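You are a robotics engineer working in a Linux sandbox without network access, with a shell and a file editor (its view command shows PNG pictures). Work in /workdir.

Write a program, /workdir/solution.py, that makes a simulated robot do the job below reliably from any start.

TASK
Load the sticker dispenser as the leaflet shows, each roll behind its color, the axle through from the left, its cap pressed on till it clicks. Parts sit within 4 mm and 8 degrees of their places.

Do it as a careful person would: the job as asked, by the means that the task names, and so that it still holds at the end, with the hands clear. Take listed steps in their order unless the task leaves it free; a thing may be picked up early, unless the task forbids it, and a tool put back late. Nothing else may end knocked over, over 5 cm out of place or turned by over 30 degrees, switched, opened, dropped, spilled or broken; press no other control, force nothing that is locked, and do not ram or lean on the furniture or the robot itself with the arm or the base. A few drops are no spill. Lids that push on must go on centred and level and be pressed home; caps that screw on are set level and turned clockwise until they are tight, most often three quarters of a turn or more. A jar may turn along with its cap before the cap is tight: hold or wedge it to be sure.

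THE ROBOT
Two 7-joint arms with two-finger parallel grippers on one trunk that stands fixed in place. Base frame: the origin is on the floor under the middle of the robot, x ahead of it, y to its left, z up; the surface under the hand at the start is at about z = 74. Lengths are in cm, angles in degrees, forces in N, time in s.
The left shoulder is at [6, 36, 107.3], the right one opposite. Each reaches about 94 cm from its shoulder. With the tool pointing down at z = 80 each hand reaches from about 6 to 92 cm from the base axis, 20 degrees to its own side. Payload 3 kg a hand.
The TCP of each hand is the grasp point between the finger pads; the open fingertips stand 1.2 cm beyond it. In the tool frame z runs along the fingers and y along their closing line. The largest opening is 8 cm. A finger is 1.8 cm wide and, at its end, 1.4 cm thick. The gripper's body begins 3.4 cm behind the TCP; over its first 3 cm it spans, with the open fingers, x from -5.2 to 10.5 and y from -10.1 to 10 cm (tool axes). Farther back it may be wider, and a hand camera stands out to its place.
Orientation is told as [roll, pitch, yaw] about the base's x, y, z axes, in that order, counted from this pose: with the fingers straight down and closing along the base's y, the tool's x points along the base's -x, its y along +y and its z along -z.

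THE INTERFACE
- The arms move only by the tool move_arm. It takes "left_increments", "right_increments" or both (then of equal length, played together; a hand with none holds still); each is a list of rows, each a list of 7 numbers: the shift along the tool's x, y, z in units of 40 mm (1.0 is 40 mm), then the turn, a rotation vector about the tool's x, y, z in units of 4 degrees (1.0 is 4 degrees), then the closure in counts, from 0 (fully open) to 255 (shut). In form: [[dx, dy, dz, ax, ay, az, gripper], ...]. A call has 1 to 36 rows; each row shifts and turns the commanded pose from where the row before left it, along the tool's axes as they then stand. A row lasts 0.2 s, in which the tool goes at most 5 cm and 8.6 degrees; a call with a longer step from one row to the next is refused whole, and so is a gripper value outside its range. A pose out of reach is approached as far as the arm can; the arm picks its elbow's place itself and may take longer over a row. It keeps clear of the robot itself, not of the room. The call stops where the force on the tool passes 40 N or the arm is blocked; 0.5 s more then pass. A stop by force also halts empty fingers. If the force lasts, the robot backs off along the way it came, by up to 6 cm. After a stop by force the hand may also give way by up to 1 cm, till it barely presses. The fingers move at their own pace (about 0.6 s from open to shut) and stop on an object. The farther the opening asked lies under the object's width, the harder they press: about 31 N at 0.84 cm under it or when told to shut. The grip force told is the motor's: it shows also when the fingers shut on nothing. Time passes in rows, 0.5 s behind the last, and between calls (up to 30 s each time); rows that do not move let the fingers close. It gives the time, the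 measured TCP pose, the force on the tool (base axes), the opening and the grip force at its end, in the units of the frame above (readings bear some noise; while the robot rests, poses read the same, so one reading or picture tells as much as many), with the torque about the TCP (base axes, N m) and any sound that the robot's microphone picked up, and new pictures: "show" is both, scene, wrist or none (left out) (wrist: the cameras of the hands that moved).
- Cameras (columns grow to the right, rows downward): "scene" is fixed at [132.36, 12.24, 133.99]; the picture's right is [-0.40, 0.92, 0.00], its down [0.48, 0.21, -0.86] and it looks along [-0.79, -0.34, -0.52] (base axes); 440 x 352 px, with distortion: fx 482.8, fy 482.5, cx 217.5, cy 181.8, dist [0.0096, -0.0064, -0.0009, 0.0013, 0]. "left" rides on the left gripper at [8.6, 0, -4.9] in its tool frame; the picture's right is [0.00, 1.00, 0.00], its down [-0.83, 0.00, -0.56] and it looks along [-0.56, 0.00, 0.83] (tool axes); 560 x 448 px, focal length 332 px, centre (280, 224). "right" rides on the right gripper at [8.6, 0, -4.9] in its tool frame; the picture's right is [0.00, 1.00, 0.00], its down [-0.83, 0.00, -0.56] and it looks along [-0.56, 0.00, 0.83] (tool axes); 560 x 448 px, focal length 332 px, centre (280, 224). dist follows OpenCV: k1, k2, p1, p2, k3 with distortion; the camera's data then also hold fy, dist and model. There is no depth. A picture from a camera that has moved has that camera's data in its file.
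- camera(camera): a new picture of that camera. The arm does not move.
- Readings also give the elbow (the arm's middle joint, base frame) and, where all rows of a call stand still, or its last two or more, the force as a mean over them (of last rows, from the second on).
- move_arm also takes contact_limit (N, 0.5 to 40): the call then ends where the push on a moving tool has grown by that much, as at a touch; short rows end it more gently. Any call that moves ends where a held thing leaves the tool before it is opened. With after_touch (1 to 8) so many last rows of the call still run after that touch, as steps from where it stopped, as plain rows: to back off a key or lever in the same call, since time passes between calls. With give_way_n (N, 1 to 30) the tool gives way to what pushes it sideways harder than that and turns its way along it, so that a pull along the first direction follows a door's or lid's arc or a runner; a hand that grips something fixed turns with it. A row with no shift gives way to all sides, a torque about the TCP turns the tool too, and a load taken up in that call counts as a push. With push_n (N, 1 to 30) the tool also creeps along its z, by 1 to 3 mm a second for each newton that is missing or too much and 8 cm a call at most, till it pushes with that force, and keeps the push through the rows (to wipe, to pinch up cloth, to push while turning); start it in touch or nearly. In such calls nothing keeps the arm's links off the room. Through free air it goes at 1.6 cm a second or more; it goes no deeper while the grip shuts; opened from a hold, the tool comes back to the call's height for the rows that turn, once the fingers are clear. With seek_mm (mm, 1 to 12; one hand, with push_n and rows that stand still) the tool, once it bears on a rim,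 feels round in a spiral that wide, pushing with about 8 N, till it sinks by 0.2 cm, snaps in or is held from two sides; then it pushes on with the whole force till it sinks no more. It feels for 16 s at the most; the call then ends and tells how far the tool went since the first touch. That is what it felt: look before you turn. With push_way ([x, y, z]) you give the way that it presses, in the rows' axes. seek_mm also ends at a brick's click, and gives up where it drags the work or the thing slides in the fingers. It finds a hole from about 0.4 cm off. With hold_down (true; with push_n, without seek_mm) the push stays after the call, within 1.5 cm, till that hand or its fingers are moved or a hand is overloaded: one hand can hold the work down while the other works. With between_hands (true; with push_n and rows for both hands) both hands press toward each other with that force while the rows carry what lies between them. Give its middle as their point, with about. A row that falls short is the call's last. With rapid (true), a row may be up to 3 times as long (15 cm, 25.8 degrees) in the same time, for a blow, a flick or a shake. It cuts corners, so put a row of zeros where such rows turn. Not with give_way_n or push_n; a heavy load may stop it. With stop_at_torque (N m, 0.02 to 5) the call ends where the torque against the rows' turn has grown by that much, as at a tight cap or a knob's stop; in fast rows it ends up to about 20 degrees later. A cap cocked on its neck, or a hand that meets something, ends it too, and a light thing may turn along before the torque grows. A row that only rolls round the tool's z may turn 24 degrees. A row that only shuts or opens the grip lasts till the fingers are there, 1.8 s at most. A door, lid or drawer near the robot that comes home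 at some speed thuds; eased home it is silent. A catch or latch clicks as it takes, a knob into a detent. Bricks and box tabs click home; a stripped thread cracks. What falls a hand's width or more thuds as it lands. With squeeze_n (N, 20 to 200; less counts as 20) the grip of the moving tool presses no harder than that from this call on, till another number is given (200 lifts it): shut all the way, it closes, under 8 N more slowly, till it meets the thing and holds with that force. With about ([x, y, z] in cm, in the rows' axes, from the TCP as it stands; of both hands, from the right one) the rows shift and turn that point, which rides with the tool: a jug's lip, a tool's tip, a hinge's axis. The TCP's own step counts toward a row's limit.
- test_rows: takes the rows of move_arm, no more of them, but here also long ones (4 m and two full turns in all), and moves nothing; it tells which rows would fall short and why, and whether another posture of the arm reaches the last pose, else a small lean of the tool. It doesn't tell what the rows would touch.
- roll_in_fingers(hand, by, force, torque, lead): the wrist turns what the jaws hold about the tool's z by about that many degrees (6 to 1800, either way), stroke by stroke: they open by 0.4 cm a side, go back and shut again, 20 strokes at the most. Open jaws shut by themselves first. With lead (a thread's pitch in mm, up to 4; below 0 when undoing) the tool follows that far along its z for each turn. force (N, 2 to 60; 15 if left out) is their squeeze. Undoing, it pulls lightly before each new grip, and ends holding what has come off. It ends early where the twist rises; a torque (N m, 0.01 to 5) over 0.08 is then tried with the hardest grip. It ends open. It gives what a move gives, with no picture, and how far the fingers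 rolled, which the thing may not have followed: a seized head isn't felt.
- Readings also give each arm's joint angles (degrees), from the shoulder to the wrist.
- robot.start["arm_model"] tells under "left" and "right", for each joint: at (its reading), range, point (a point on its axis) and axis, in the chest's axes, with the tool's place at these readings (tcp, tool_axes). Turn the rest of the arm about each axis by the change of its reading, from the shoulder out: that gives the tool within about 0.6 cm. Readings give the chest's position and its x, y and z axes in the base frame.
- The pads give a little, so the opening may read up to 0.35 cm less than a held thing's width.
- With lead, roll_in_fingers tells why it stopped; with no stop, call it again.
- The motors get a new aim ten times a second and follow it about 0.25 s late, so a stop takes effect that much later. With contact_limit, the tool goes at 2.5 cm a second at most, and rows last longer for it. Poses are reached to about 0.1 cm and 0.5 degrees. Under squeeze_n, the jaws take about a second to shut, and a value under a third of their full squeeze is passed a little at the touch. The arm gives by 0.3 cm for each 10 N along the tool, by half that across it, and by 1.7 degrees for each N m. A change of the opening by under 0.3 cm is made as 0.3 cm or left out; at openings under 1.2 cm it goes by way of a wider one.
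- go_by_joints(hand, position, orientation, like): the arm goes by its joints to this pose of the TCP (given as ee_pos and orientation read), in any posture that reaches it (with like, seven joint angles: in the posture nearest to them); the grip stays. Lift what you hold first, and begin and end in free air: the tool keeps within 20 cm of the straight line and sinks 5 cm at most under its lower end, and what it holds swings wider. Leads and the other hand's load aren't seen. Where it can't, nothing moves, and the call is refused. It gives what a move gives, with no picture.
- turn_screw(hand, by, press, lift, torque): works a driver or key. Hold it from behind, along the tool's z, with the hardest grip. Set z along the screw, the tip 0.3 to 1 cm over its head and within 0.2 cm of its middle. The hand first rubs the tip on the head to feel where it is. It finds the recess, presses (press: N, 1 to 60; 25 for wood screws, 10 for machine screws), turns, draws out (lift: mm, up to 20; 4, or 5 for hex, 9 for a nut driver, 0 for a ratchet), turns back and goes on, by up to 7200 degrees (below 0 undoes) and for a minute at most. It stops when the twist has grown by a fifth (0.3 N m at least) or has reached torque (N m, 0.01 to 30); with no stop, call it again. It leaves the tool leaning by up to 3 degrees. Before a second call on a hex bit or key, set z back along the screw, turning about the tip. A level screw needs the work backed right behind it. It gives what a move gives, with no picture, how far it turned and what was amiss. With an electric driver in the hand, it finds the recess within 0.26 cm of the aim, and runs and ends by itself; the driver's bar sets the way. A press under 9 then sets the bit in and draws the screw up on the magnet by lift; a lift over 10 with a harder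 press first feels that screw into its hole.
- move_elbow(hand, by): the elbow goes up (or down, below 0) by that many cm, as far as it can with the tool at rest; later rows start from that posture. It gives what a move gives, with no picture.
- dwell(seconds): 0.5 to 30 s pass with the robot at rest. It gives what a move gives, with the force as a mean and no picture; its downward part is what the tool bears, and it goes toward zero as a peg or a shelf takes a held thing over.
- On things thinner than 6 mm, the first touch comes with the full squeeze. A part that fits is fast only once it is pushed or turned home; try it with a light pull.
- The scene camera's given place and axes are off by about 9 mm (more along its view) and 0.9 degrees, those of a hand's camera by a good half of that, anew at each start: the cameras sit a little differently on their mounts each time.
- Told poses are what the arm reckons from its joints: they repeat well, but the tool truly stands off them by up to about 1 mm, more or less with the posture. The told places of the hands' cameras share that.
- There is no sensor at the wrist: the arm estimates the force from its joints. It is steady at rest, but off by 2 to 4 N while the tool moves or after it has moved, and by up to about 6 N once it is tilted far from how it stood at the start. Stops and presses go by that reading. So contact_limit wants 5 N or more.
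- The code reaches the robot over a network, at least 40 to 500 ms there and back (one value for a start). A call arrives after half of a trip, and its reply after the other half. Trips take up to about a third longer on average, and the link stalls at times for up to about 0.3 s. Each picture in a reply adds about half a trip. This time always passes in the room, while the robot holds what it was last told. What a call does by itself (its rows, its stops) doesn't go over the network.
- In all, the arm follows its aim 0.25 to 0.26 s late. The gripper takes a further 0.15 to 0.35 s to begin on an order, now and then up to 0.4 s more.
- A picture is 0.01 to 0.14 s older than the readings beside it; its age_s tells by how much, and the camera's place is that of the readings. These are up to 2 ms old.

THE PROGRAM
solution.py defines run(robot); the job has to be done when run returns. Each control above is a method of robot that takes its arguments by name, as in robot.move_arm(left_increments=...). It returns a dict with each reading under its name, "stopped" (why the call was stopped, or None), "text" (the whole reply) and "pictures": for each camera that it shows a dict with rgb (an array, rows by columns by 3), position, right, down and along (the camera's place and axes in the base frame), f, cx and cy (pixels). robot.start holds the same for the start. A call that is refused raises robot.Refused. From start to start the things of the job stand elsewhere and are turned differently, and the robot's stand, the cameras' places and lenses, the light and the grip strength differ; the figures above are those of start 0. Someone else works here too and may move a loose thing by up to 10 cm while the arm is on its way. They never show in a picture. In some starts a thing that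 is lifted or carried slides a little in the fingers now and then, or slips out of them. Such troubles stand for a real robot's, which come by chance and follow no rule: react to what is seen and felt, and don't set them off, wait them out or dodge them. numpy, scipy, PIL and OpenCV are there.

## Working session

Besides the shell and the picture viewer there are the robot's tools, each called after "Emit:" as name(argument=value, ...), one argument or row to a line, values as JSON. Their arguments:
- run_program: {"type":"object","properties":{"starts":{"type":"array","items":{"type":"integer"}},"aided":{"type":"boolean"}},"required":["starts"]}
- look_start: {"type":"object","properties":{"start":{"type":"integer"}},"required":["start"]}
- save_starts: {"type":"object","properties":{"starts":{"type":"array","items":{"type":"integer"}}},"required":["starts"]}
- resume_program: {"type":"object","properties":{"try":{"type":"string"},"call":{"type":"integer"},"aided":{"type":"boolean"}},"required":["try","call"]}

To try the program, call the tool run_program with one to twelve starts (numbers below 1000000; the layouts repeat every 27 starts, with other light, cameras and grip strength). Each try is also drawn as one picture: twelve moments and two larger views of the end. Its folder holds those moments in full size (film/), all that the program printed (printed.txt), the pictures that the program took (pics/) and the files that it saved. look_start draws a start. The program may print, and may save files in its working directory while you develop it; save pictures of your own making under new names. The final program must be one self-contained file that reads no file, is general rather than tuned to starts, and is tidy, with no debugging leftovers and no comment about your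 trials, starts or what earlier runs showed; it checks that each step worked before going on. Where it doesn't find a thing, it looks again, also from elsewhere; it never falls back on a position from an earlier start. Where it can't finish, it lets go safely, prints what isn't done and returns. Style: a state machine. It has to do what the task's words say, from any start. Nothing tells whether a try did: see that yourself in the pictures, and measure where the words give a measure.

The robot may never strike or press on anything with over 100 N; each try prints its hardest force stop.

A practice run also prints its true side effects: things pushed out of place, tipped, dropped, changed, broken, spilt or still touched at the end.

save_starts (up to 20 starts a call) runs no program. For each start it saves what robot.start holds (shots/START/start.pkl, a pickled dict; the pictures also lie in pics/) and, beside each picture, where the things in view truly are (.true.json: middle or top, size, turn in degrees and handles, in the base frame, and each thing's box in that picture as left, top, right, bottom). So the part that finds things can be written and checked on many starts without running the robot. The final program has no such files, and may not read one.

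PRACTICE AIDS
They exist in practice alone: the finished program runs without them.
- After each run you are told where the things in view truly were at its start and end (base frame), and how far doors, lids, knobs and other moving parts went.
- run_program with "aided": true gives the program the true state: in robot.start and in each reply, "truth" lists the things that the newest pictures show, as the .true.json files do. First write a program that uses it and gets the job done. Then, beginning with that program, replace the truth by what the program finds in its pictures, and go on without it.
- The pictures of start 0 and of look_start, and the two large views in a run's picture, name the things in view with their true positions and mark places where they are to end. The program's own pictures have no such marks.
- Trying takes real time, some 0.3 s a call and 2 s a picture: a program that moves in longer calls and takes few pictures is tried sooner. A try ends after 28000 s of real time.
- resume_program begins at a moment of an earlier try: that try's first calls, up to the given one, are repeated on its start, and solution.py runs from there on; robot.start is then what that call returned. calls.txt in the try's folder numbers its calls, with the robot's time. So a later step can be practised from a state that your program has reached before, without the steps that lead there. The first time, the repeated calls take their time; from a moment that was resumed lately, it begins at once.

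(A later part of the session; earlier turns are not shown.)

```bash
cd /workdir && cat src/g_job.py
```

```text
# For each hand: where its camera stands, the point of the table that it looks at, and its yaw.
OUTLOOKS = {"right": [((44, -20, 117), (47, -19), 0), ((60, -17, 116), (76, -17), 0), ((58, -22, 114), (60, 2), 80)],
            "left": [((44, 6, 117), (48, 2), -10), ((58, 12, 116), (75, 6), -20), ((52, 4, 115), (58, -26), -75)]}
# Where a part is tried when it catches: two offsets across its way, and the angle by which its leading end is raised.
NUDGES = [(reach * np.cos(angle), reach * np.sin(angle), 0) for reach, first in ((0.14, 0), (0.28, 0.5))
          for angle in (np.array([0, 2, 1, 3]) + first) * np.pi / 2]
DROOPS = [(0, 0, 2), (0, 0, 4), (0, 0, -2), (0, 0.3, 1), (0, -0.3, 1), (0, 0, 6), (0, 0, -4), (0, 0, 8),
          (0, 0.3, 3.5), (0, -0.3, 3.5)]
PATIENCE = 12
PRESS = 32

State = enum.Enum("State", "SURVEY PLAN APPROACH GRASP CARRY BACK_UP THREAD INSERT PRESS RELEASE VERIFY "
                           "RECOVER PUT_BACK DRAG SEARCH SCAN STAND_CLEAR END")


class Job:
    """The state machine. Each state's method does one step, checks it, and returns the next state."""

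    def __init__(self, robot):
        self.robot, self.bench = robot, Bench()
        self.hands = [Hand(robot, "right", pointing(42, -28, 130)), Hand(robot, "left", pointing(42, 30, 130))]
        self.planner = Planner(self.bench, self.hands)
        self.views, self.lost = [], {}
        self.choice = self.site = None
        self.surveyed = self.clicked = self.guessing = False
        self.setbacks = 0

    def run(self):
        state = State.SURVEY
        while state is not State.END and self.setbacks < 2 * PATIENCE:
            if self.setbacks >= PATIENCE and state in (State.SURVEY, State.PLAN, State.SCAN):
                state = State.STAND_CLEAR
            try:
                state = getattr(self, state.name.lower())()
            except (Setback, self.robot.Refused) as setback:
                print(f"Setback in {state.name}: {setback}")
                self.setbacks += 1
                state = State.RECOVER
        missing = [part.name for part in self.bench.parts if not part.seated]
        print("Not in place: " + ", ".join(missing) if missing else "The dispenser is loaded.")

    # Moving about and looking.

    def travel(self, hand, goal):
        if within(hand.aim, goal, 3, 15):
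            return hand.slide(goal)
        for route in self.planner.routes(hand, goal):
            with contextlib.suppress(self.robot.Refused):
                for stop in route:
                    hand.swing(*stop)
                return
        hand.feel(raised(hand.aim, 5))
        raise Setback(f"there is no free way for the {hand.side} arm")

    def park(self, hand):
        if apart(hand.aim, hand.park)[0] > 1:
            self.travel(hand, hand.park)

    def get_clear(self):
        """Takes both hands out from among the things."""
        helper = self.planner.other(self.choice.hand)
        try:
            helper.withdraw()
            self.park(helper)
        finally:
            self.choice.hand.withdraw()

    def look_from(self, hand, pose):
        self.park(self.planner.other(hand))
        self.travel(hand, pose)
        if hand.opening < 8:
            hand.grip(8)
        return hand.look()

    def look_round(self):
        """Pictures of the whole bench, each time from a little elsewhere."""
        aside = turn(Z, 100 * self.setbacks)[:3, 0] * 5 * (self.setbacks > 0)
        return [self.look_from(hand, outlook(eye + aside, (*target, self.bench.level) + 2 * aside, yaw))
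                for hand in self.hands for eye, target, yaw in OUTLOOKS[hand.side]]

    def tick_off(self, part):
        self.bench.seat(part)
        self.setbacks = 0

    def lose(self, thing, pose):
        self.lost[thing], thing.pose = pose, None

    def sight(self, thing, view):
        if not self.bench.track(thing, view):
            self.lose(thing, thing.pose)
            raise Setback(f"the {thing.name} is not where it should be")

    def holding(self):
        gap, width = self.choice.hand.gap, self.choice.grasp.width
        return abs(gap - width) < min(0.5, 0.7 * width)

    def check_grip(self):
        if not self.holding():
            raise Setback(f"the {self.choice.part.name} is not in the fingers")

    def let_go(self, opening):
        part, hand = self.choice.part, self.choice.hand
        hand.grip(opening)
        hand.load, part.hand, part.pose = None, None, hand.pose @ part.pose

    def tool_poses(self):
        """The way of the tool for the part as it lies in the fingers."""
        choice = self.choice
        return choice.site @ choice.placing.way @ choice.placing.seat @ inverse(choice.part.pose)

    def lead_in(self, start, end, leeway, nudges=NUDGES):
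        """Leads the part from start to end, feeling about where it catches. Tells whether it got there."""
        hand = self.choice.hand
        along, length = unit(where(end) - where(start)), apart(start, end)[0]
        across = np.array([np.cross(along, end[:3, 1]), end[:3, 1]])
        hand.trail.append(start)
        for *aside, angle in [(0, 0, 0)] + nudges:
            def nudged(pose):
                return shift(*where(pose) + aside @ across) @ turn(np.cross(along, Z), angle) @ attitude(pose)

            hand.settle(nudged(start))
            missing = hand.feel(nudged(end))
            self.check_grip()
            if missing < leeway:
                return True
            start = shift(*-min(missing + 0.8, length) * along) @ end
            hand.slide(nudged(start), 0.5)
        return False

    # The states.

    def survey(self):
        bench = self.bench
        for hand in self.hands:
            hand.slide(raised(hand.aim, max(1, 108 - where(hand.aim)[2])))
        self.views += self.look_round()
        for hand in self.hands:
            if not calibrate_on_fingers(hand, [view for view in self.views if view.hand is hand]):
                raise Setback(f"the {hand.side} camera does not show the fingers")
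        bench.clear()
        for thing in bench.things:
            if thing is bench.axle:
                bench.lay_out(self.views)
            if not bench.find(thing, self.views):
                raise Setback(f"the {thing.name} is not to be seen")
            if thing is bench.frame:
                calibrate(bench, self.views, (10, 8, 6, 4, 3, 2, 2))
            if thing is bench.axle:
                bench.add_cradle()
        calibrate(bench, self.views, (3, 2, 2, 1.5))
        self.surveyed, self.setbacks = True, 0
        return State.PLAN

    def due(self):
        """The part whose turn it is."""
        bench = self.bench
        if not bench.parts[0].seated and (self.site is None or not within(self.site, bench.frame.pose, 0.7, 2)):
            return bench.frame
        return next((part for part in bench.parts if not part.seated), None)

    def plan(self):
        bench, planner = self.bench, self.planner
        if self.due() is bench.frame:
            self.site, self.setbacks = planner.site(), self.setbacks + (self.site is not None)
            if self.site is None:
                return State.DRAG
        part = self.due()
        if part is None:
            return State.STAND_CLEAR
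        site = self.site if part is bench.frame else bench.frame.pose
        self.choice = planner.choose(part, part.fitting, site[None])
        if not self.choice and part is bench.plates[0]:
            part.pose, bench.plates[1].pose = bench.plates[1].pose, part.pose
            self.choice = planner.choose(part, part.fitting, site[None])
        if not self.choice and part is not bench.frame and not planner.sequels(part):
            self.lose(bench.frame, bench.frame.pose)
            raise Setback(f"there is no room to put the {part.name} in")
        if not self.choice:
            self.choice, self.setbacks = planner.turning(part), self.setbacks + 1
        return State.APPROACH if self.choice else State.DRAG

    def approach(self):
        choice = self.choice
        view = self.look_from(choice.hand, lookout(choice.hand, raised(choice.pick, HOVER)))
        self.sight(choice.part, view)
        if self.bench.is_mistaken(choice.part, [view]):
            self.lose(choice.part, choice.part.pose)
            raise Setback(f"the {choice.part.name} does not lie as it should")
        return State.GRASP

    def grasp(self):
        choice = self.choice
        part, hand, grasp, pick = choice.part, choice.hand, choice.grasp, choice.pick
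        threaded = choice.placing.backing and part.is_at(self.bench.way_in(part))
        self.travel(hand, raised(pick, HOVER))
        hand.grip(grasp.opening)
        hand.trail = [raised(pick, LIFT)]
        low = where(pick)[2] - fingertips(np.degrees(np.arccos(-pick[2, 2] * 0.9999))) < self.bench.level + 0.18
        hand.advance(raised(pick, 0.5 * low))
        hand.settle(raised(pick, 0.5 * low))
        if low:
            hand.feel(raised(pick, -1), 0.15)
        hand.grip(0)
        choice.origin, hand.load, part.hand, part.pose = pick @ inverse(grasp.pose), part, hand, inverse(grasp.pose)
        self.check_grip()
        if threaded:
            hand.trail = list(self.tool_poses()[:-1])
        hand.withdraw()
        self.check_grip()
        return State.CARRY

    def carry(self):
        choice, bench = self.choice, self.bench
        if self.assembling():
            self.travel(choice.hand, lookout(choice.hand, self.tool_poses()[0]))
            self.check_grip()
            view = choice.hand.look()
            bench.regauge(choice.part, view)
            self.sight(bench.frame, view)
            choice.site = bench.frame.pose
        self.travel(choice.hand, self.tool_poses()[0])
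        self.check_grip()
        return State.BACK_UP if choice.placing.backing else State.INSERT

    def assembling(self):
        return self.choice.placing is self.choice.part.fitting and self.choice.part is not self.bench.frame

    def back_up(self):
        hand, backing = self.choice.hand, self.choice.placing.backing
        helper = self.planner.other(hand)
        above, behind, against = self.choice.site @ backing.ways[self.choice.backing]
        hand.slide(self.tool_poses()[-3])
        helper.grip(backing.opening)
        self.travel(helper, above)
        helper.advance(behind)
        helper.advance(against, 0.5)
        return State.THREAD if self.choice.part is self.bench.axle else State.INSERT

    def thread(self):
        """Leads the axle through. If it catches at the far wall, it is let go a moment to fall in line."""
        hand = self.choice.hand
        *_, start, end = self.tool_poses()
        hand.advance(start)
        if not self.lead_in(start, end, 2.5, DROOPS):
            raise Setback("the axle does not go in")
        missing = apart(hand.pose, end)[0]
        if missing > 0.3:
            start = shift(*-missing * self.choice.site[:3, 0]) @ end
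            hand.grip(self.choice.placing.play)
            hand.settle(start)
            hand.grip(0)
            if not self.lead_in(shift(*-0.6 * self.choice.site[:3, 0]) @ start, end, 0.3, DROOPS):
                raise Setback("the axle does not go through")
        return State.RELEASE

    def insert(self):
        part, hand, bench = self.choice.part, self.choice.hand, self.bench
        *_, start, end = self.tool_poses()
        pressed = self.choice.placing is bench.cap.fitting
        if pressed:
            end = shift(*0.2 * self.choice.site[:3, 0]) @ end
        hand.advance(start)
        hand.sounds.clear()
        if not self.lead_in(start, end, 0.3 if self.assembling() else 0.9):
            raise Setback(f"the {part.name} does not go in")
        if self.choice.placing is bench.bar.fitting:
            before = part.pose
            bench.regauge(part, hand.look())
            if not within(before, part.pose, 0.5, 4):
                raise Setback("the guide bar has caught on its pins")
        return State.PRESS if pressed else State.RELEASE

    def press(self):
        """Squeezes the cap onto the axle between the two hands, harder and harder till it clicks."""
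        hand, onward = self.choice.hand, self.choice.site[:3, 0]
        helper = self.planner.other(hand)

        def close_in(by, helper_by):
            goals = {hand: shift(*-by * onward) @ hand.aim, helper: shift(*helper_by * onward) @ helper.aim}
            move(self.robot, goals, 1)

        for _ in range(20):
            close_in(0.12, 0.12)
            if hand.sounds or max(np.linalg.norm([hand.force, helper.force], axis=1)) > PRESS:
                break
        close_in(-0.2, -0.5)
        self.check_grip()
        self.clicked = bool(hand.sounds)
        if not self.clicked:
            raise Setback("the cap does not click")
        return State.RELEASE

    def release(self):
        hand = self.choice.hand
        self.let_go(self.choice.placing.play)
        self.choice.part.pose = self.choice.site @ self.choice.placing.seat
        hand.trail = [raised(hand.aim, HOVER)]
        self.get_clear()
        return State.VERIFY

    def verify(self):
        part, hand, bench = self.choice.part, self.choice.hand, self.bench
        if not any(self.choice.placing is placing for placing in (part.fitting, *part.turnings)):
            self.lose(part, part.pose)
            return State.SEARCH
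        view = self.look_from(hand, lookout(hand, hand.aim))
        if not self.assembling():
            self.sight(part, view)
            return State.PLAN
        self.sight(bench.frame, view)
        if not bench.sits(part, view):
            raise Setback(f"the {part.name} is not to be seen in its place")
        self.tick_off(part)
        return State.PLAN

    def recover(self):
        """Gets the hands out into free air, and decides how to go on."""
        if not self.choice:
            for hand in self.hands:
                hand.withdraw()
            return State.SEARCH if self.surveyed else State.SURVEY
        part, hand = self.choice.part, self.choice.hand
        hand.grip(hand.opening)
        if hand.load and not self.holding():
            if hand.gap > 0.2 and apart(hand.pose @ part.pose, self.choice.origin)[0] > 1:
                hand.feel(raised(hand.aim, self.bench.level + 2 - where(hand.aim)[2]))
            self.let_go(self.choice.grasp.opening if hand.gap > 0.2 else 0)
            self.lose(part, part.pose)
            hand.trail = [raised(hand.aim, max(1, self.bench.level + 16 - where(hand.aim)[2]))]
        elif not hand.load and part.pose is not None:
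            self.lose(part, part.pose)
        self.get_clear()
        if not hand.load:
            return State.SEARCH
        self.choice.tries += 1
        return State.PUT_BACK if self.lost or self.choice.tries > 1 else State.CARRY

    def put_back(self):
        choice, hand = self.choice, self.choice.hand
        end = choice.origin @ inverse(choice.part.pose)
        self.travel(hand, raised(end, LIFT))
        if not self.lead_in(raised(end, LIFT), end, 0.9):
            hand.feel(end)
        self.let_go(choice.grasp.opening)
        self.lose(choice.part, choice.part.pose)
        hand.withdraw()
        return State.SEARCH

    def drag(self):
        """Puts the fingertips on a part that cannot be taken where it lies, and draws it out into the open."""
        part, self.choice = self.due(), None
        dragging = self.planner.dragging(part)
        if not dragging:
            self.lose(part, part.pose)
            raise Setback(f"there is no way to take the {part.name}")
        hand, start, end = dragging
        self.park(self.planner.other(hand))
        self.travel(hand, raised(start, HOVER))
        self.lose(part, part.pose)
        hand.grip(0)
        hand.advance(raised(start, -1.5), np.inf)
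        hand.slide(shift(*where(end) - where(start)) @ hand.aim, 0.3, push_n=8, push_way=(-start[2, :3]).tolist())
        hand.trail = [raised(hand.aim, HOVER)]
        hand.withdraw()
        return State.SEARCH

    def search(self):
        """Looks from several sides at the place where a lost part is thought to be."""
        if not self.lost:
            return State.PLAN
        bench, part = self.bench, min(self.lost, key=self.bench.in_order.index)
        spot = where(self.lost[part])
        views = [self.look_from(hand, pose) for hand, pose in self.planner.vantages(spot)]
        if len(views) < 3:
            views += self.look_round()
        mark = bench.locate(part, views, self.lost[part], bench.ground(0.6, spot, 16))
        expected, self.guessing = part.is_at([self.lost[part]]) and not self.guessing, False
        if mark < (SURE if expected else BEYOND_DOUBT):
            part.pose = None
            return State.SCAN
        del self.lost[part]
        finished = part is not bench.frame and (self.clicked or part is not bench.cap)
        if np.linalg.norm((where(part.pose) - spot)[:2]) > 11:
            self.lose(part, part.pose)
            self.setbacks += 1
        elif finished and part.is_at(bench.way_in(part)[-1:]):
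            self.tick_off(part)
        return State.SEARCH

    def scan(self):
        """Looks over the whole bench for where to search next."""
        part = min(self.lost, key=self.bench.in_order.index)
        self.setbacks, self.guessing = self.setbacks + 1, True
        self.bench.locate(part, self.look_round(), self.lost[part], self.bench.ground(0.6))
        self.lose(part, part.pose)
        return State.SEARCH

    def stand_clear(self):
        for hand in self.hands:
            hand.withdraw()
        if any(hand.load for hand in self.hands):
            self.put_back()
        for hand in self.hands:
            self.park(hand)
        return State.END


def run(robot):
    Job(robot).run()
```

```bash
cd /workdir && cat src/d_bench.py
```

```text
# How far a fit may shift and turn a thing.
ON_TABLE = (1, 1, 0.002, 0.005, 0.005, 10)
UPRIGHT = (1, 1, 0.5, 0.15, 0.15, 10)
ANYHOW = (1, 1, 1, 10, 10, 10)
IN_PLACE = (0.2, 0.2, 0.15, 1, 1, 1)
IN_FINGERS = (0.5, 0.04, 0.5, 0.4, 8, 0.4)
# The marks by which a thing counts as seen: where it should be, where it may be, and anywhere.
FOUND, SURE, BEYOND_DOUBT = 0.17, 0.25, 0.39
# The table's given height, and by how much pictures may deceive about it: rounded edges make things look lower.
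LEVEL, LEVEL_DOUBT = 74.0, (-0.3, 0.1)
TRUNK = (block((-40, 18), span(50), (0, 76)) + block((-40, 5), span(10), (0, 150))
         + Solids(shift(6, span(36), 60) @ ALONG_Z, [(55, 8, 8)] * 2, [True] * 2))
HALF_TURN = turn(Z, [0, 180])
SPINS = turn(X, np.arange(0, 360, 15))

# A tool pose in a part's axes, the width that the fingers find there, the opening with which they come,
# and the offsets from that pose which they make good as they close.
Grasp = collections.namedtuple("Grasp", "pose width opening cost offsets", defaults=[0, shift([0])])
# How a part is put at a site: its seat there, the offsets from the seat by which it comes, the opening to let go.
Placing = collections.namedtuple("Placing", "grasps seat way play backing", defaults=[None])
# How the other hand takes the thrust meanwhile: ways of its tool in the dispenser's axes, and its opening.
Backing = collections.namedtuple("Backing", "ways opening")


def pointing(x, y, z, yaw=0, tilt=0):
    """A tool pose. At yaw 0 its camera is on the -x side; tilt swings the fingers toward the camera's side."""
    return shift(x, y, z) @ turn(Z, yaw) @ turn(Y, tilt) @ FINGERS_DOWN


def fingertips(tilt):
    """How far the fingertips reach below the TCP."""
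    return 1.21 * np.cos(np.radians(tilt)) + 0.9 * abs(np.sin(np.radians(tilt)))


def way(*offsets):
    return shift(*np.transpose(offsets))


class Thing(Body):
    """Something on the bench.

    rests: how it may stand on the table, first the way that it is laid out. first_look: its shape as it is lit there.
    """

    def __init__(self, name, shape, rests=(shift(),)):
        super().__init__(shape, None, ON_TABLE)
        self.name, self.rests, self.first_look = name, rests, shape


class Part(Thing):
    """A thing to be put in its place.

    likeness: the turns that leave it as it is. lookalikes: those that only move its holes. fitting: how it is put in.
    turnings: how it is laid down anew where it lies wrong for that, the last step first.
    holds: further grasps, good only for getting it out to free ground.
    doubt: the distance and angle by which a picture of it in the fingers may deceive; None if it tells nothing.
    """

    def __init__(self, name, shape, rests, likeness, fitting, turnings=(), holds=(), doubt=None, lookalikes=shift()):
        super().__init__(name, shape, rests)
        self.likeness, self.fitting, self.turnings = likeness.reshape(-1, 4, 4), fitting, turnings
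        self.holds, self.doubt, self.lookalikes, self.seated = holds, doubt, lookalikes.reshape(-1, 4, 4), False

    def is_at(self, poses):
        return any(within(alike, pose, 0.6, 8) for alike in self.pose @ self.likeness for pose in poses)


def backing_at(x, opening):
    """The fingertips come down outside of a point on the axle's line and move in against it."""
    tools = [pointing(0, 0, -0.3, yaw, tilt) @ shift(-0.9 if yaw else 0.9, 0, -1.15)
             for yaw, tilt in ((0, -30), (0, -15), (180, 20), (0, -2), (180, 3), (180, 40))]
    point = shift(x, AXLE_Y, AXLE_Z) @ turn(Z, 180 * (x > 0))
    return Backing(np.array([point @ way((-1.5, 0, 9), (-1.5, 0, 0), (0, 0, 0)) @ tool for tool in tools]), opening)


def laying(grasps, rest, play, lean=0, gap=0.1):
    """A part is set down on the table, leaning by so much from the rest into which it then drops."""
    return Placing(grasps, rest, way((0, 0, 7), (0, 0, gap)) @ turn(Y, lean), play)


def frame_part():
    by_cradle = [Grasp(pointing(0, AXLE_Y, 2.68, yaw, tilt), 4.86, 6.4, abs(tilt) / 10)
                 for yaw in (0, 180) for tilt in (0, -10, 10)]
    by_ribs = [Grasp(pointing(0, AXLE_Y, 3.0, yaw, tilt), 5.04, 5.7, 1 + abs(tilt) / 10)
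               for yaw in (-90, 90) for tilt in (0, -8, 8)]
    return Part("frame", frame_shape(), [shift()], shift(),
                Placing(by_cradle + by_ribs, shift(), way((0, 0, 11), (0, 0, 0)), 5.9))


def plate_part(name, x):
    upright = [Grasp(pointing(0, 0, 2.5, yaw, tilt), 7.0, 8, abs(tilt - 5) / 20)
               for yaw in (0, 180) for tilt in (5, -10, 20, 32)]
    flat = [Grasp(pointing(fingertips(90 - abs(tilt)) - 0.2, 0, z, yaw, tilt), 7.0, 8, cost)
            for z, yaw, tilt, cost in ((2.5, 180, -46, 0), (1.1, 0, 69, 1))]
    holds = [Grasp(turn(X, spin) @ shift(0, 0, z) @ turn(Y, tilt) @ pointing(0, 0, out), width, 8, width - 7 + z / 3)
             for spin, width in ((0, 7), (90, 7.4), (180, 7), (270, 7.4))
             for z, tilt, out in ((0, 0, 2.5), (0, 25, 2.2), (0, 50, 1.7), (0, 70, 1.35), (0, 90, 1), (2.6, 90, 1))]
    holds += [Grasp(turn(X, spin) @ pointing(0, 0, 3.3, 90), 0.4, 2.5, 1) for spin in range(0, 360, 30)]
    rests = [shift(0, 0, 4.3), shift(0, 0, 3.7), shift(0, 0, 0.2) @ ALONG_Z]
    part = Part(name, plate_shape("grey or pale"), rests, HALF_TURN,
                Placing(upright, shift(x, AXLE_Y, 4.9), way((0, 0, 9), (0, 0, 2.3), (0, 0, 0)), 7.9),
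                [laying(flat, rests[1], 8)], holds, (0.5, 6), SPINS[::6])
    part.first_look = plate_shape("grey")
    return part


def roll_part(tint):
    on_edge = [Grasp(pointing(0, 0, 0.65, yaw), 5.55, 7.2, 0, shift(0, 0, [0, 0.25])) for yaw in (0, 180)]
    flat = [Grasp(pointing(0.75, 0, 0, 0, 65), 5.55, 7.2)]
    holds = [Grasp(turn(Y, tilt) @ pointing(0, 0, 0.7), 5.55, 6.6) for tilt in range(0, 181, 18)]
    holds += [Grasp(pointing(0, 0, 2.4, 90), 2.5, 3.6, 0.5)]
    rests = [shift(0, 0, 3.7), shift(0, 0, 2.8), shift(0, 0, 1.25) @ ALONG_Z]
    return Part(tint + " roll", roll_shape(tint), rests, HALF_TURN[:, None] @ SPINS,
                Placing(on_edge, shift(BAYS[tint], AXLE_Y, 4.35), way((0, 0, 8), (0, 0, 0.42)), 6.6),
                [laying(flat, rests[1], 6.8, -8, 0.3)], holds, (0.6, 20))


def axle_part():
    by_head = [Grasp(pointing(-7.05, 0, 0.03, yaw, tilt), 2.15, 3.8, cost, shift(0, 0, [0, 0.35]))
               for yaw, tilt, cost in ((180, 9, 0), (180, 18, 0.3), (180, 1, 0.5), (0, 0, 1))]
    holds = [Grasp(pointing(x, 0, 0.6, yaw, tilt), 1.0, 2.8, abs(x + 2) / 8)
             for x in (-4.5, -2, 1, 4) for yaw in (0, 180) for tilt in (0, -25, 25, 50)]
    return Part("axle", axle_shape(), [shift(0, 0, 2.28), shift(0, 0, 0.8) @ turn(Y, 2.7)], SPINS,
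                Placing(by_head, shift(-0.22, AXLE_Y, AXLE_Z),
                        way((0, 0, 10), (-15.5, 0, 7), (-15.5, 0, 0), (0, 0, 0)), 3.4, backing_at(WALL_X + 0.1, 3)),
                holds=holds)


def cap_part():
    lying = [Grasp(pointing(0.55, 0, 0.55, yaw, tilt), 2.15, 3.8, cost)
             for yaw, tilt, cost in ((180, -15, 0), (0, 15, 0), (180, -2, 0.3), (0, 2, 0.3))]
    holds = [Grasp(turn(Z, yaw) @ turn(Y, tilt) @ pointing(0, 0, 0.7), 2.15, 3.2, 0, turn(Z, [0, -25, 25]))
             for yaw in (0, 180) for tilt in range(-90, 91, 30)]
    holds += [Grasp(pointing(0, 0, 0.9, yaw), 2.0, 3.2, 0.3) for yaw in (-90, 90)]
    rests = [shift(0, 0, 1) @ ALONG_Z, shift(0, 0, 1.1)]
    return Part("cap", cap_shape(), rests, SPINS,
                Placing(lying, shift(WALL_X + 1, AXLE_Y, AXLE_Z), way((2.5, 0, 7), (2.5, 0, 0), (0, 0, 0)), 3.4,
                        backing_at(-7.8, 0)),
                [laying([Grasp(end @ pointing(0.7, 0, 0, 0, 68), 2.15, 4)], rests[1] @ end, 3, -24, 0.55)
                 for end in HALF_TURN], holds, lookalikes=HALF_TURN)


def bar_part():
    """A bar that lies with its holes to the sides is stood on end, and from there taken by its other faces."""
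    lying = [Grasp(turn(Z, yaw) @ pointing(x, 0, 1.25, 0, tilt), 1.35, 3.4, cost)
             for yaw in (0, 180) for x, tilt, cost in ((0, 0, 0), (4, 10, 1), (4, 22, 1.2))]
    holds = [Grasp(turn(X, spin) @ pointing(x, 0, 0.9, 0, tilt), 1.35, 3, abs(x) / 8)
             for spin in (0, 90) for x in steps(5, 2.5) for tilt in (0, -25, 25, 50)]
    rests = [shift(0, 0, 0.7), shift(0, 0, 6.6) @ ALONG_Z]
    return Part("guide bar", bar_shape(), rests, HALF_TURN[:, None] @ turn(X, [0, 180]),
                Placing(lying, shift(0, PIN_Y, 3.3), way((0, 0, 8), (0, 0, 2.1), (0, 0, 1.2)), 1.75),
                [laying([Grasp(turn(X, spin) @ pointing(4.8, 0, 0.85, 180, -20), 1.35, 4)], rest, 4)
                 for spin, rest in zip((0, 90), rests)], holds, (0.35, 3), turn(X, [0, 90]))


class Bench:
    """What is known of the table and the things on it."""

    def __init__(self):
        self.level = LEVEL
        self.frame, self.leaflet = frame_part(), Thing("leaflet", leaflet_shape())
        self.plates = [plate_part("left plate", -SLOT_X), plate_part("right plate", SLOT_X)]
        self.rolls = [roll_part(tint) for tint in BAYS]
        self.axle, self.cap, self.bar = axle_part(), cap_part(), bar_part()
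        self.parts = [*self.plates, *self.rolls, self.axle, self.cap, self.bar]
        self.in_order = [self.frame, *self.parts]
        self.things = [self.frame, self.leaflet, *self.rolls, *self.plates, self.axle, self.cap, self.bar]
        self.clear()

    def clear(self):
        self.holders = self.bounds = self.margins = Solids()
        for thing in self.things:
            thing.pose = None

    def seat(self, part):
        """From now on the part belongs to the frame."""
        self.frame.shape.take_in(part.shape.solids.at(part.fitting.seat))
        part.seated, part.pose = True, None

    def solids(self, *left_out):
        return sum((thing.shape.solids.at(thing.pose) for thing in self.things
                    if thing.pose is not None and not thing.hand and thing not in left_out), self.holders)

    def obstacles(self, *left_out):
        return self.solids(*left_out) + self.bounds + TRUNK + block(span(200), span(200), (0, self.level - 0.15))

    def on_table(self, middle, yaw):
        return shift(middle[0], middle[1], self.level) @ turn(Z, yaw)

    def ground(self, step, middle=(65, -5), reach=50):
        """Points of the table within reach of the middle."""
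        spots = grid(steps(reach, step), steps(reach, step), [0]) + [middle[0], middle[1], self.level]
        return spots[self.margins.distance(spots) > 0]

    def find(self, thing, views):
        """Looks in the pictures for a thing as it is laid out. Tells whether it is there."""
        step, screens = 1.0 if thing is self.leaflet else 0.6, self.solids(thing)
        body = Body(thing.first_look, None, UPRIGHT)
        poses = resting_poses(body.shape, thing.rests[0], self.ground(step), views, screens, step)
        thing.mark = best_of(body, ranked(body, poses, views), views, screens, tries=4)
        thing.pose = thing.home = body.pose if thing.mark >= FOUND else None
        return thing.pose is not None

    def locate(self, part, views, last, spots):
        """Gives a part the pose, the last one or any over the spots, that the pictures speak for. Returns its mark."""
        screens = self.solids(part)
        for view in views:
            view.discount(screens + self.margins, self.level)

        def guess(poses, slack, tries, weight=1.0):
            part.slack = slack
            mark = best_of(part, poses, views, screens, tries, (8, 6, 4, 3, 2, 2, 1.5))
            core = carry(part.pose, part.shape.patches[0][1])
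            free = np.median(screens.distance(core)) > 0.15 and self.margins.distance(core * [1, 1, 0]).max() > 0
            return mark * weight * (free or slack is IN_PLACE), part.pose

        table = block(span(200), span(200), (0, self.level))
        guesses = [guess(tumbled_poses(part, spots, views, screens + table), ANYHOW, 8), guess(last[None], ANYHOW, 1)]
        guesses += [guess(ranked(part, resting_poses(part.shape, rest, spots, views, screens, 0.6), views),
                          ON_TABLE, 4, 1.1) for rest in part.rests]
        guesses += [guess(pose[None], ANYHOW, 1) for _, pose in guesses[2:]]
        if part is self.frame:
            guesses.append(guess(self.on_table(where(last), heading(last))[None], ON_TABLE, 1, 1.25))
        else:
            guesses.append(guess(self.way_in(part)[::-1], IN_PLACE, 15, 1.25))
        mark, pose = max(guesses, key=FIRST)
        self.dbg = [round(g[0], 2) for g in guesses]
        alikes = [Body(part.shape, alike, ANYHOW) for alike in pose @ part.lookalikes]
        for alike in alikes:
            fit([(view, alike, screens) for view in views], [alike], (4, 3, 2, 2, 1.5))
        self.dbg += [[round(g.support, 2) for g in alikes]]
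        part.pose = self.at_rest(part, max(alikes, key=operator.attrgetter("support")).pose)
        self.is_mistaken(part, views)
        return mark

    def at_rest(self, part, pose):
        """A part's pose, set square on the table if it is nearly so."""
        for rest, alike, lookalike in itertools.product(part.rests, part.likeness, part.lookalikes):
            rest = rest @ alike @ lookalike
            resting = self.on_table(where(pose), heading(pose @ inverse(rest))) @ rest
            if within(pose, resting, 0.3, 2.5):
                return resting
        return pose

    def is_mistaken(self, part, views):
        """Whether a part has its bores on other sides than was thought; if so, that is put right."""
        poses = part.pose @ part.lookalikes
        best = np.argmax([bores_shown(part.shape, pose, views, self.solids(part)) for pose in poses])
        part.pose = poses[best]
        return best > 0

    def refit(self, thing, poses, view, slack, reaches=(7, 5, 3, 2, 2, 2)):
        """Gives a thing the best of some poses, if the picture shows it at one of them. Tells whether it does."""
        held, screens, before, thing.slack = view.hand.load, self.solids(thing), thing.pose, slack
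        if held not in (None, thing):
            screens += held.shape.solids.at(held.placed(view))
        thing.mark = best_of(thing, ranked(thing, poses, [view]), [view], screens, 2, reaches)
        if thing.mark < FOUND:
            thing.pose = before
        return thing.mark >= FOUND

    def track(self, thing, view):
        """Finds a thing anew near where it was. Tells whether it is there."""
        tries = grid(steps(0.75, 0.25), steps(0.75, 0.25), steps(6, 2) * max(1, 4 / thing.shape.radius))
        poses = shift(*(where(thing.pose) + tries * [1, 1, 0]).T) @ turn(Z, tries[:, 2]) @ attitude(thing.pose)
        return self.refit(thing, poses, view, ON_TABLE)

    def regauge(self, part, view):
        """Gives a held part a new pose if it plainly lies otherwise in the fingers than was thought."""
        if not part.doubt:
            return
        tries, before, part.slack = grid(steps(1.2, 0.12), steps(1.2, 0.12), steps(18, 2)), part.pose, IN_FINGERS
        poses = shift(tries[:, 0], 0, tries[:, 1]) @ turn(Y, tries[:, 2]) @ before
        poses = poses[np.argsort(-edge_marks(part, poses, [view], 3))]
        fits = [(best_of(part, guesses, [view], Solids(), 3, (12, 8, 6, 4, 3, 3)) - handicap, part.pose)
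                for guesses, handicap in ((before[None], 0), (poses, 0.05))]
        part.mark, part.pose = max(fits, key=FIRST)
        if part.mark < SURE or within(part.pose, before, *part.doubt):
            part.pose = before

    def sits(self, part, view):
        """Whether the picture shows a part in its place."""
        seat = self.frame.pose @ part.fitting.seat
        return self.refit(part, seat @ shift(steps(0.4, 0.2)), view, IN_PLACE) and part.is_at([seat])

    def way_in(self, part):
        """The poses through which a part passes on the last stretch to its place."""
        return self.frame.pose @ between(part.fitting.way[-2], shift(), 40) @ part.fitting.seat

    def lay_out(self, views):
        """Works out the stand and the tray from the parts in them, and how far the job's share of the bench goes."""
        stand, tray = (np.mean([where(part.pose) for part in parts], 0) for parts in (self.plates, self.rolls))
        yaw = heading(self.plates[0].pose)
        row = self.on_table(stand, yaw + 180 * round((heading(self.leaflet.pose) - yaw) / 180))
        self.holders = (block(span(3.5), span(3.5), (0, 0.5)) + block(span(3), span(2.7), (0, 1.9))).at(row)
        for side in self.on_table(tray, yaw) @ HALF_TURN:
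            self.holders += block(span(9), (0, 3.1), (-2, 0)).at(side @ shift(0, 0, 0.47) @ turn(X, 30))
        (tray_x, _, _), (_, back, _) = carry(inverse(row), np.array([tray, where(self.leaflet.pose)]))
        onward = -np.sign(tray_x)
        wall = block(span(150), (back + 20, back + 60), (-80, 150))
        self.bounds = (wall + block((21 * onward, 90 * onward), span(60), (-1, 30))).at(row)
        edge = Body(table_edge_shape(), None, UPRIGHT)
        best_of(edge, ranked(edge, row @ shift(tray_x / 2, np.arange(-45, -6, 0.2)), views), views, self.solids())
        front = where(inverse(row) @ edge.pose)[1]
        under = (-self.level - 1, 0.6)
        self.margins = (block(span(150), (front - 90, front), under) + block(span(150), (back + 4, back + 90), under)
                        + block((tray_x - 11 * onward, tray_x - 90 * onward), span(90), under)
                        + block((21 * onward, 150 * onward), span(90), under)).at(row)
        self.margins += block(span(22), (0, 20), under).at(self.leaflet.pose)

    def add_cradle(self):
        cradle = block(span(5.5), span(1.5), (0, 0.5)) + block(span(4.5), span(1.0), (0, 1.7))
        self.holders += cradle.at(self.on_table(where(self.axle.pose), heading(self.axle.pose)))


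def calibrate_on_fingers(hand, views):
    """Finds how a hand's camera really sits from where it sees the open fingers. Tells whether it does."""
    hand.table_colour = np.median(np.concatenate([view.colours[~view.glare][::9] for view in views]), 0)
    pads = Body(PADS, shift(), (0.5, 0.5, 0.5, 0.01, 0.01, 0.01), hand)
    offsets = grid(steps(1.5, 0.08), steps(1.5, 0.08), steps(2.7, 0.15)) @ MOUNT[:3, :3].T
    hand.mount.pose = MOUNT
    mark = best_of(pads, ranked(pads, shift(*offsets.T), views), views, Solids(), tries=1)
    hand.mount.pose = inverse(pads.pose) @ MOUNT
    return mark >= SURE


def calibrate(bench, views, reaches):
    """Fits the cameras' mounts, the table's height and the things found so far to all the pictures at once."""
    hands = {view.hand: Body(PADS, shift(), ON_TABLE, view.hand) for view in views}
    things = [thing for thing in bench.things if thing.pose is not None and thing is not bench.leaflet]
    sightings = [(view, hands[view.hand], Solids()) for view in views]
    sightings += [(view, thing, bench.solids(thing)) for view in views for thing in things]
    for thing in things:
        thing.slack = UPRIGHT
    fit(sightings, [hand.mount for hand in hands] + things, reaches)
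    level = np.median([where(thing.pose)[2] - where(thing.rests[0])[2] for thing in things])
    bench.level = level - np.clip(level - LEVEL, *LEVEL_DOUBT)
    for thing in things:
        yaw = heading(thing.pose @ inverse(thing.rests[0]))
        thing.pose = thing.home = bench.on_table(where(thing.pose), yaw) @ thing.rests[0]
    around = carry(bench.frame.pose, grid(steps(14, 1), steps(12, 1), [0]))
    for hand in hands:
        colours = [[hand.table_colour] * 50]
        for view in views:
            pixels = view.project(around)
            bare = view.shows(pixels) & ~bench.solids().hide(around, where(view.camera)) & (view.hand is hand)
            colours.append(view.read(view.colours, pixels[bare & ~view.read(view.glare, pixels)]))
        hand.table_colour = np.median(np.concatenate(colours), 0)
```

```bash
cd /workdir && cat src/b_shapes.py src/z_dev.py
```

```text
class Solids:
    """Blocks and rods: a pose and half sizes for each. A rod lies along its own x."""

    def __init__(self, poses=(), halves=(), rods=()):
        self.poses = np.reshape(poses, (-1, 4, 4))
        self.halves = np.reshape(halves, (-1, 3))
        self.rods = np.array(rods, bool)

    def __add__(self, other):
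        return Solids(np.r_[self.poses, other.poses], np.r_[self.halves, other.halves], np.r_[self.rods, other.rods])

    def at(self, pose):
        return Solids(pose @ self.poses, self.halves, self.rods)

    def __getitem__(self, chosen):
        return Solids(self.poses[chosen], self.halves[chosen], self.rods[chosen])

    def around(self, a, b, radius):
        """The solids that may come within radius of the line from a to b."""
        offsets, way = where(self.poses) - a, b - a
        offsets = offsets - np.clip(offsets @ way / (way @ way + 1e-9), 0, 1)[:, None] * way
        return self[np.linalg.norm(offsets, axis=1) < radius + np.linalg.norm(self.halves, axis=1)]

    def distance(self, points):
        """How far each point lies outside the nearest solid; below 0 inside."""
        least = np.full(points.shape[:-1], np.inf)
        for back, half, rod in zip(inverse(self.poses), self.halves, self.rods):
            x, y, z = abs(coordinates(back, points))
            over = [x - half[0], np.hypot(y, z) - half[1]] if rod else [x - half[0], y - half[1], z - half[2]]
            outside = np.sqrt(sum(np.maximum(side, 0) ** 2 for side in over))
            least = np.minimum(least, outside + np.minimum(np.maximum.reduce(over), 0))
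        return least

    def hide(self, points, eye):
        """Which points lie behind a solid, seen from the eye."""
        hidden = np.zeros(points.shape[:-1], bool)
        for back, half, rod in zip(inverse(self.poses), self.halves - 0.02, self.rods):
            start = coordinates(back, points)
            ray = coordinates(back, eye + np.zeros(points.shape[:-2] + (3,)))[..., None] - start + 1e-9
            enter, leave = 0, 1
            for k in range(1 if rod else 3):
                middle, spread = -start[k] / ray[k], half[k] / abs(ray[k])
                enter, leave = np.maximum(enter, middle - spread), np.minimum(leave, middle + spread)
            if rod:
                square = ray[1] ** 2 + ray[2] ** 2
                middle = -(start[1] * ray[1] + start[2] * ray[2]) / square
                spread = np.sqrt(np.maximum(middle ** 2 - (start[1] ** 2 + start[2] ** 2 - half[1] ** 2) / square, 0))
                enter, leave = np.maximum(enter, middle - spread), np.minimum(leave, middle + spread)
            hidden |= leave > enter
        return hidden


def block(x, y, z):
    """The block that fills three ranges."""
    ends = np.array([x, y, z], float)
    return Solids(shift(*ends.mean(1)), np.ptp(ends, axis=1) / 2, [False])


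def span(half, middle=0.0):
    return middle - half, middle + half


def circle(pose, radius, count=12):
    """Points round a pose's x."""
    return where(pose @ turn(X, np.arange(count) * 360 / count) @ shift(0, radius))


ALONG_Z = turn(Y, -90)


class Shape:
    """What a thing looks like: its solids, points along its edges, patches of known colour, and what covers these."""

    def __init__(self, step=0.5):
        self.step, self.solids, self.cover = step, Solids(), Solids()
        self.points, self.tangents = np.zeros((2, 0, 3))
        self.outlined, self.patches, self.bores = [], [], []

    def line(self, a, b):
        way = np.subtract(b, a)
        count = max(2, round(np.linalg.norm(way) / self.step))
        self.points = np.r_[self.points, a + np.linspace(0, 1, count + 2)[1:-1, None] * way]
        self.tangents = np.r_[self.tangents, np.tile(unit(way), (count, 1))]

    def rectangle(self, x, y, z):
        corners = [(x[0], y[0], z), (x[1], y[0], z), (x[1], y[1], z), (x[0], y[1], z)]
        for k in range(4):
            self.line(corners[k - 1], corners[k])

    def ring(self, pose, radius, count=14):
        self.points = np.r_[self.points, circle(pose, radius, count)]
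        self.tangents = np.r_[self.tangents, circle(attitude(pose) @ turn(X, 90), 1, count)]

    def box(self, x, y, z, foot=True):
        self.solids += block(x, y, z)
        for level in z if foot else z[1:]:
            self.rectangle(x, y, level)
        for corner in itertools.product(x, y):
            self.line((*corner, z[0]), (*corner, z[1]))

    def rod(self, pose, x, radius, rims=14):
        self.solids += Solids(pose @ shift(np.mean(x)), (np.ptp(x) / 2, radius, radius), [True])
        self.outlined.append((pose, np.linspace(*x, max(3, round(np.ptp(x) / self.step)) + 2)[1:-1], radius))
        for end in x if rims else ():
            self.ring(pose @ shift(end), radius, rims)

    def patch(self, tint, x, y, z, pose=shift()):
        self.patches.append((tint, carry(pose, grid(*map(np.atleast_1d, (x, y, z))))))

    def bore(self, mouth, face):
        """A dark hole that opens toward its mouth's -x, with points of the face beside it."""
        self.bores.append((mouth, circle(mouth, 0.2), face))

    def take_in(self, solids):
        self.solids += solids
        self.cover += solids

    @property
    def radius(self):
        return np.linalg.norm(self.points, axis=1).mean()

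    def edges(self, eye):
        """Points and directions of the edges, with the outlines that the rods show to the eye."""
        lead = eye.shape[:-1] + (1, 1)
        points, tangents = [np.tile(self.points, lead)], [self.tangents]
        for pose, stations, radius in self.outlined:
            axis, ray = pose[:3, 0], eye - where(pose)
            ray = ray - (ray @ axis)[..., None] * axis
            lean = np.minimum(radius / np.linalg.norm(ray, axis=-1, keepdims=True), 1)
            for side in (-1, 1):
                out = lean * unit(ray) + side * np.sqrt(1 - lean ** 2) * np.cross(axis, unit(ray))
                points.append(where(pose) + radius * out[..., None, :] + stations[:, None] * axis)
                tangents.append(np.tile(axis, (len(stations), 1)))
        return np.concatenate(points, -2), np.concatenate(tangents)


# The dispenser's axes: x along the axle from the left to the right, y to the back, z up from the table.
# Each part's own axes are those that it has when it is in its place.
AXLE_Y, AXLE_Z, WALL_X, SLOT_X, PIN_X, PIN_Y = 1.4, 4.4, 6.05, 2.017, 5.8, -3.42
BAYS = {"green": -4.04, "yellow": 0.0, "red": 4.04}


def frame_shape():
    shape = Shape()
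    shape.box(span(7.5), span(5.5), (0, 1.18), foot=False)
    shape.patch("blue", (0, -4, 4), (1.4, -3, 4.6), 1.5)
    shape.patch("table", span(9), span(7), 0)
    for side in (-1, 1):
        shape.box((side * 5.545, side * WALL_X), span(3.51, 1.41), (1.18, 6))
        shape.ring(shift(side * 5.545, AXLE_Y, AXLE_Z), 0.6)
        shape.ring(shift(side * WALL_X, AXLE_Y, AXLE_Z), 0.7)
        shape.box(span(0.54, side * SLOT_X), span(3.85, 1.41), (1.18, 2.8), foot=False)
        shape.rectangle(span(0.374, side * SLOT_X), span(3.71, 1.41), 2.8)
        post = shift(side * PIN_X, PIN_Y) @ ALONG_Z
        shape.rod(post, (1.18, 2.6), 0.59, rims=10)
        shape.rod(post, (2.6, 4.0), 0.28, rims=0)
        shape.ring(post @ shift(4.3), 0.18, 6)
        shape.solids += block(span(5.5), (AXLE_Y + side * 2.2, AXLE_Y + side * 2.43), (1.18, 2.4))
    for tint, x in BAYS.items():
        shape.rectangle(span(1.68, x), span(0.63, -4.714), 1.18)
        shape.patch(tint, span(1.35, x), span(0.3, -4.714), 1.18)
        for y in span(2.43, AXLE_Y):
            shape.line((x - 1.3, y, 2.58), (x + 1.3, y, 2.58))
    return shape


def plate_shape(tint):
    shape = Shape()
    shape.box(span(0.2), span(3.5), span(3.7))
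    for x in span(0.2):
        shape.ring(shift(x, 0, -0.5), 0.72, 18)
    shape.patch(tint, 0, (0, -2.7, 2.7), (1.7, 2.8))
    shape.patch("pale", 0, (0, -1.5, 1.5, -3, 3), 3.65)
    return shape


def roll_shape(tint):
    shape = Shape()
    shape.rod(shift(), span(1.25), 2.8, rims=28)
    for x in span(1.25):
        shape.ring(shift(x), 1.25)
    shape.patch(tint, (0, -0.8, 0.8), (0, -1.5, 1.5), (0, -1.5, 1.5))
    return shape


def axle_shape():
    shape = Shape(0.7)
    shape.rod(shift(), (-7.58, -5.83), 1.1)
    shape.rod(shift(), (-5.83, 6.9), 0.5, rims=0)
    shape.patch("metal", (-4, -2, 0, 2, 4, 6), 0, 0)
    shape.patch("black", (-6.7, -6.3, -7.1), span(0.5), 0)
    return shape


def cap_shape():
    shape = Shape(0.4)
    shape.rod(shift(), span(1.0), 1.1, rims=20)
    shape.bore(shift(-1), circle(shift(-1), 0.8))
    shape.patch("black", (0, -0.5, 0.5), span(0.5), span(0.5))
    shape.patch("table", 0, span(2), span(2))
    return shape


def bar_shape():
    shape = Shape()
    shape.box(span(6.6), span(0.7), span(0.7))
    for x, z in itertools.product(span(PIN_X), span(0.7)):
        mouth = shift(x, 0, z) @ turn(Y, 90 * np.sign(z))
        shape.ring(mouth, 0.39)
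        shape.bore(mouth, grid(span(0.2, 0.82 * x), steps(0.3, 0.3), [z]))
    shape.patch("metal or grey", (0, -1.6, 1.6, -3.2, 3.2, -4.8, 4.8), 0, 0)
    shape.patch("table", (-7, 0, 7), span(2.2), 0)
    return shape


def leaflet_shape():
    """The leaflet, from the middle of its foot; it leans back toward +y."""
    shape, board = Shape(1.5), shift(0, 0, 0.45) @ turn(X, 60)
    for x in (-21, -10.1, 0, 10.1, 21):
        shape.line(*carry(board, np.array([(x, 1, 0), (x, 25, 0)])))
    for y in (0, 13.7, 30.1):
        shape.line(*carry(board, np.array([(-21, y, 0), (21, y, 0)])))
    for x in (0, -19.5, 19.5):
        shape.patch("pale", span(0.5, x), (1.5, 12.5), 0, board)
    shape.patch("table", steps(18, 9), -1.5, 0)
    for x in span(24):
        shape.patch("table", x, (1, 3, 5), 0)
    shape.solids = block(span(21), (0, 30.1), (-0.5, 0)).at(board) + block(span(20), (9, 19), (0, 14))
    return shape


def table_edge_shape():
    shape = Shape(1.2)
    shape.line((-30, 0, 0), (30, 0, 0))
    shape.patch("table", steps(25, 5), 1, 0)
    return shape


import pickle,time,traceback,builtins
np.set_printoptions(suppress=True,precision=2,linewidth=220)
LOG=open('log.txt','w');REC=[];LAST={}
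def log(*a): builtins.print(*a,file=LOG,flush=True)
def print(*a): builtins.print(*[str(x)[:150] for x in a]);log('##',*a)
class Spy:
    def __init__(s,r): s.r=r;s.start=r.start;s.Refused=r.Refused;s.n=0
    def __getattr__(s,k):
        def call(**a):
            try: r=getattr(s.r,k)(**a)
            except s.Refused as e: log('  REFUSED',k,str(e)[:200]);raise
            s.n+=1
            if k=='camera': LAST.update(truth=r.get('truth',[]),pic=r['pictures'][a['camera']],n=s.n)
            elif k!='dwell':
                for h in ('left','right'):
                    if h+'_increments' in a or a.get('hand')==h:
                        log(f'  {s.n}',k[:2],h[0],r['time_s'],r[h+'_ee_pos'],'F',r[h+'_wrist_force'],'g',r[h+'_finger_gap'],[round(v) for v in r[h+'_joint angles']] if k[0]=='g' else '',(r['stopped'] or '').replace('the force on the tool changed by as much as was asked','TOUCH').replace('; the commanded pose is now the measured one','').replace("; the commanded pose now lies on the row's line",'').replace('stopped in ','')[:90],r.get('heard') or '')
            return r
        return call
_look=Hand.look
def look(h):
    v=_look(h);v.raw=dict(pic={k:x for k,x in LAST['pic'].items() if k!='rgb'},truth=LAST['truth'],gap=v.gap,side=h.side,n=LAST['n']);cv2.imwrite('p%d.png'%LAST['n'],LAST['pic']['rgb'][...,::-1]);return v
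Hand.look=look
def _wrap(cls,name):
    f=getattr(cls,name)
    def g(self,*a,**k):
        t=time.process_time()
        try: return f(self,*a,**k)
        finally:
            c=self.choice
            if name=='plan' and c and c.origin is None and c.part.pose is not None: log('PLANNED',c.part.name,c.hand.side,'' if c.placing is c.part.fitting else 'turn%s'%[k for k,t in enumerate(c.part.turnings) if t is c.placing],[g is c.grasp for g in c.placing.grasps].index(True),where(c.pick),'->',where(c.site),round(float(heading(c.site))),'%.0fs'%(time.process_time()-t))
    setattr(cls,name,lambda self,*a,**k:(log(name.upper()),LAST.update(state=name,job=self),g(self,*a,**k))[2])
for st in State:
    if st is not State.END: _wrap(Job,st.name.lower())
WORD={'frame':'frame','left plate':'plate','right plate':'plate','axle':'dispenser axle','cap':'cap','guide bar':'bar','leaflet':'leaflet',**{c+' roll':c for c in BAYS}}
def _err(thing,view,truth=None):
    T=[t for t in truth or view.raw['truth'] if WORD[thing.name] in t['name']]
    if thing.pose is None: return 'none '+str([(t['centre'],t['yaw'],t['tilt']) for t in T])
    P=thing.placed(view)@shift(0,0,3*(thing.name=='frame'))
    if not T: return 'at %s %.1f tilt %.1f'%(where(P),heading(P),np.degrees(np.arcsin(P[2,0])))
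    t=min(T,key=lambda t:np.linalg.norm(t['centre']-where(P)))
    return 'err %s yaw %.1f tilt %.1f/%s'%(P[:3,:3].T@(where(P)-t['centre']),(heading(P)-t['yaw']+45)%90-45,np.degrees(np.arcsin(np.clip(P[2,0],-1,1))),t.get('tilt'))
def _state(b): return dict(level=b.level,solids=[vars(s) for s in (b.holders,b.bounds,b.margins)],things=[(t.pose,t.hand and t.hand.side,getattr(t,'seated',0)) for t in b.things],hands={h.side:(h.mount.pose,h.table_colour) for h in LAST['job'].hands},state=LAST['state'])
_refit=Bench.refit
def refit(b,thing,poses,view,slack,*a):
    st=_state(b);p0=thing.pose;e0=_err(thing,view) if thing.hand else '';m=_refit(b,thing,poses,view,slack,*a)
    d=inverse(p0)@thing.pose
    log('TRACK',len(REC),LAST['state'][:4],thing.name,'held' if thing.hand else '','%.2f'%thing.mark,'moved',where(d),np.degrees(rotvec(d)).round(1),_err(thing,view),'PRIOR '+e0 if e0 else '')
    REC.append(dict(st,name=thing.name,views=[view.raw],result=thing.pose,mark=thing.mark,slack=slack))
    return m
Bench.refit=refit
_slid=Bench.regauge
def slid(b,p,v):
    st=_state(b);p0=p.pose;e0=_err(p,v);p.mark=0;_slid(b,p,v)
    log('HELD',len(REC),LAST['state'][:4],p.name,'%.2f'%p.mark,e0);REC.append(dict(st,name=p.name,views=[v.raw],result=p.pose,mark=p.mark,slack=IN_FINGERS))
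    if p.pose is not p0: log('## SLID',p.name,'%.2f %.0f'%apart(p0,p.pose),_err(p,v),'PRIOR',e0)
Bench.regauge=slid
DROPS={};STOP=None
_carry=Job.carry;DROPPED=collections.Counter()
def _drop(job):
    c=job.choice;h=c.hand
    if 'rng' not in LAST: LAST['rng']=np.random.default_rng(int(sum(job.robot.start['left_ee_pos'])*100+job.robot.start['pictures']['left']['rgb'].sum()))
    rng=LAST['rng'];DROPPED[c.part]+=1
    if DROPPED[c.part]<=1+(c.part.name=='cap') and rng.random()<DROPS.get(c.part.name,0):
        goal=job.tool_poses()[0];t=max(0,rng.uniform(-.5,.3))
        j=h.joints*(1-t)+t*h.kinematics.solve(goal);p=h.kinematics.forward(j)[0] if t else raised(h.aim,-rng.uniform(1,7))
        job.travel(h,p) if t else h.slide(p)
        log('## DROP',c.part.name,round(t,2),where(p))
        v=unit(where(goal)-where(c.origin))*[1,1,0]*4*t*(1-t)*rng.random()*8+(t==0)*5*Z+rng.normal(size=3)*[.5,.5,0]
        h.opening=min(8,c.grasp.width+1.2);h.slide(shift(*v)@p,np.linalg.norm(v)/4+1e-3);h.grip(0)
        raise Setback('dropped')
    return _carry(job)
Job.carry=_drop
_due=Job.due
Job.due=lambda j:(lambda p:None if p and p.name==STOP else p)(_due(j))
_locate=Bench.locate
def locate(b,thing,views,last,spots):
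    st=_state(b);t=time.process_time();m=_locate(b,thing,views,last,spots);T=[t for v in views for t in v.raw['truth']]
    log('LOCATE',len(REC),thing.name,len(views),'%.2f'%m,str(b.dbg).replace('np.float64(','').replace(')',''),_err(thing,views[-1],T)[:150],where(thing.pose))
    scan=LAST['state']=='scan'
    REC.append(dict(st,name=thing.name,views=[v.raw for v in views],result=thing.pose,mark=m,middle=(65,-5) if scan else where(last),last=last,reach=50 if scan else 16))
    return m
Bench.locate=locate
_run=run
def run(robot):
    try: _run(Spy(robot))
    except Exception: builtins.print(traceback.format_exc()[-900:]);log('## CRASH')
    pickle.dump(REC,open('rec.pkl','wb'))
```

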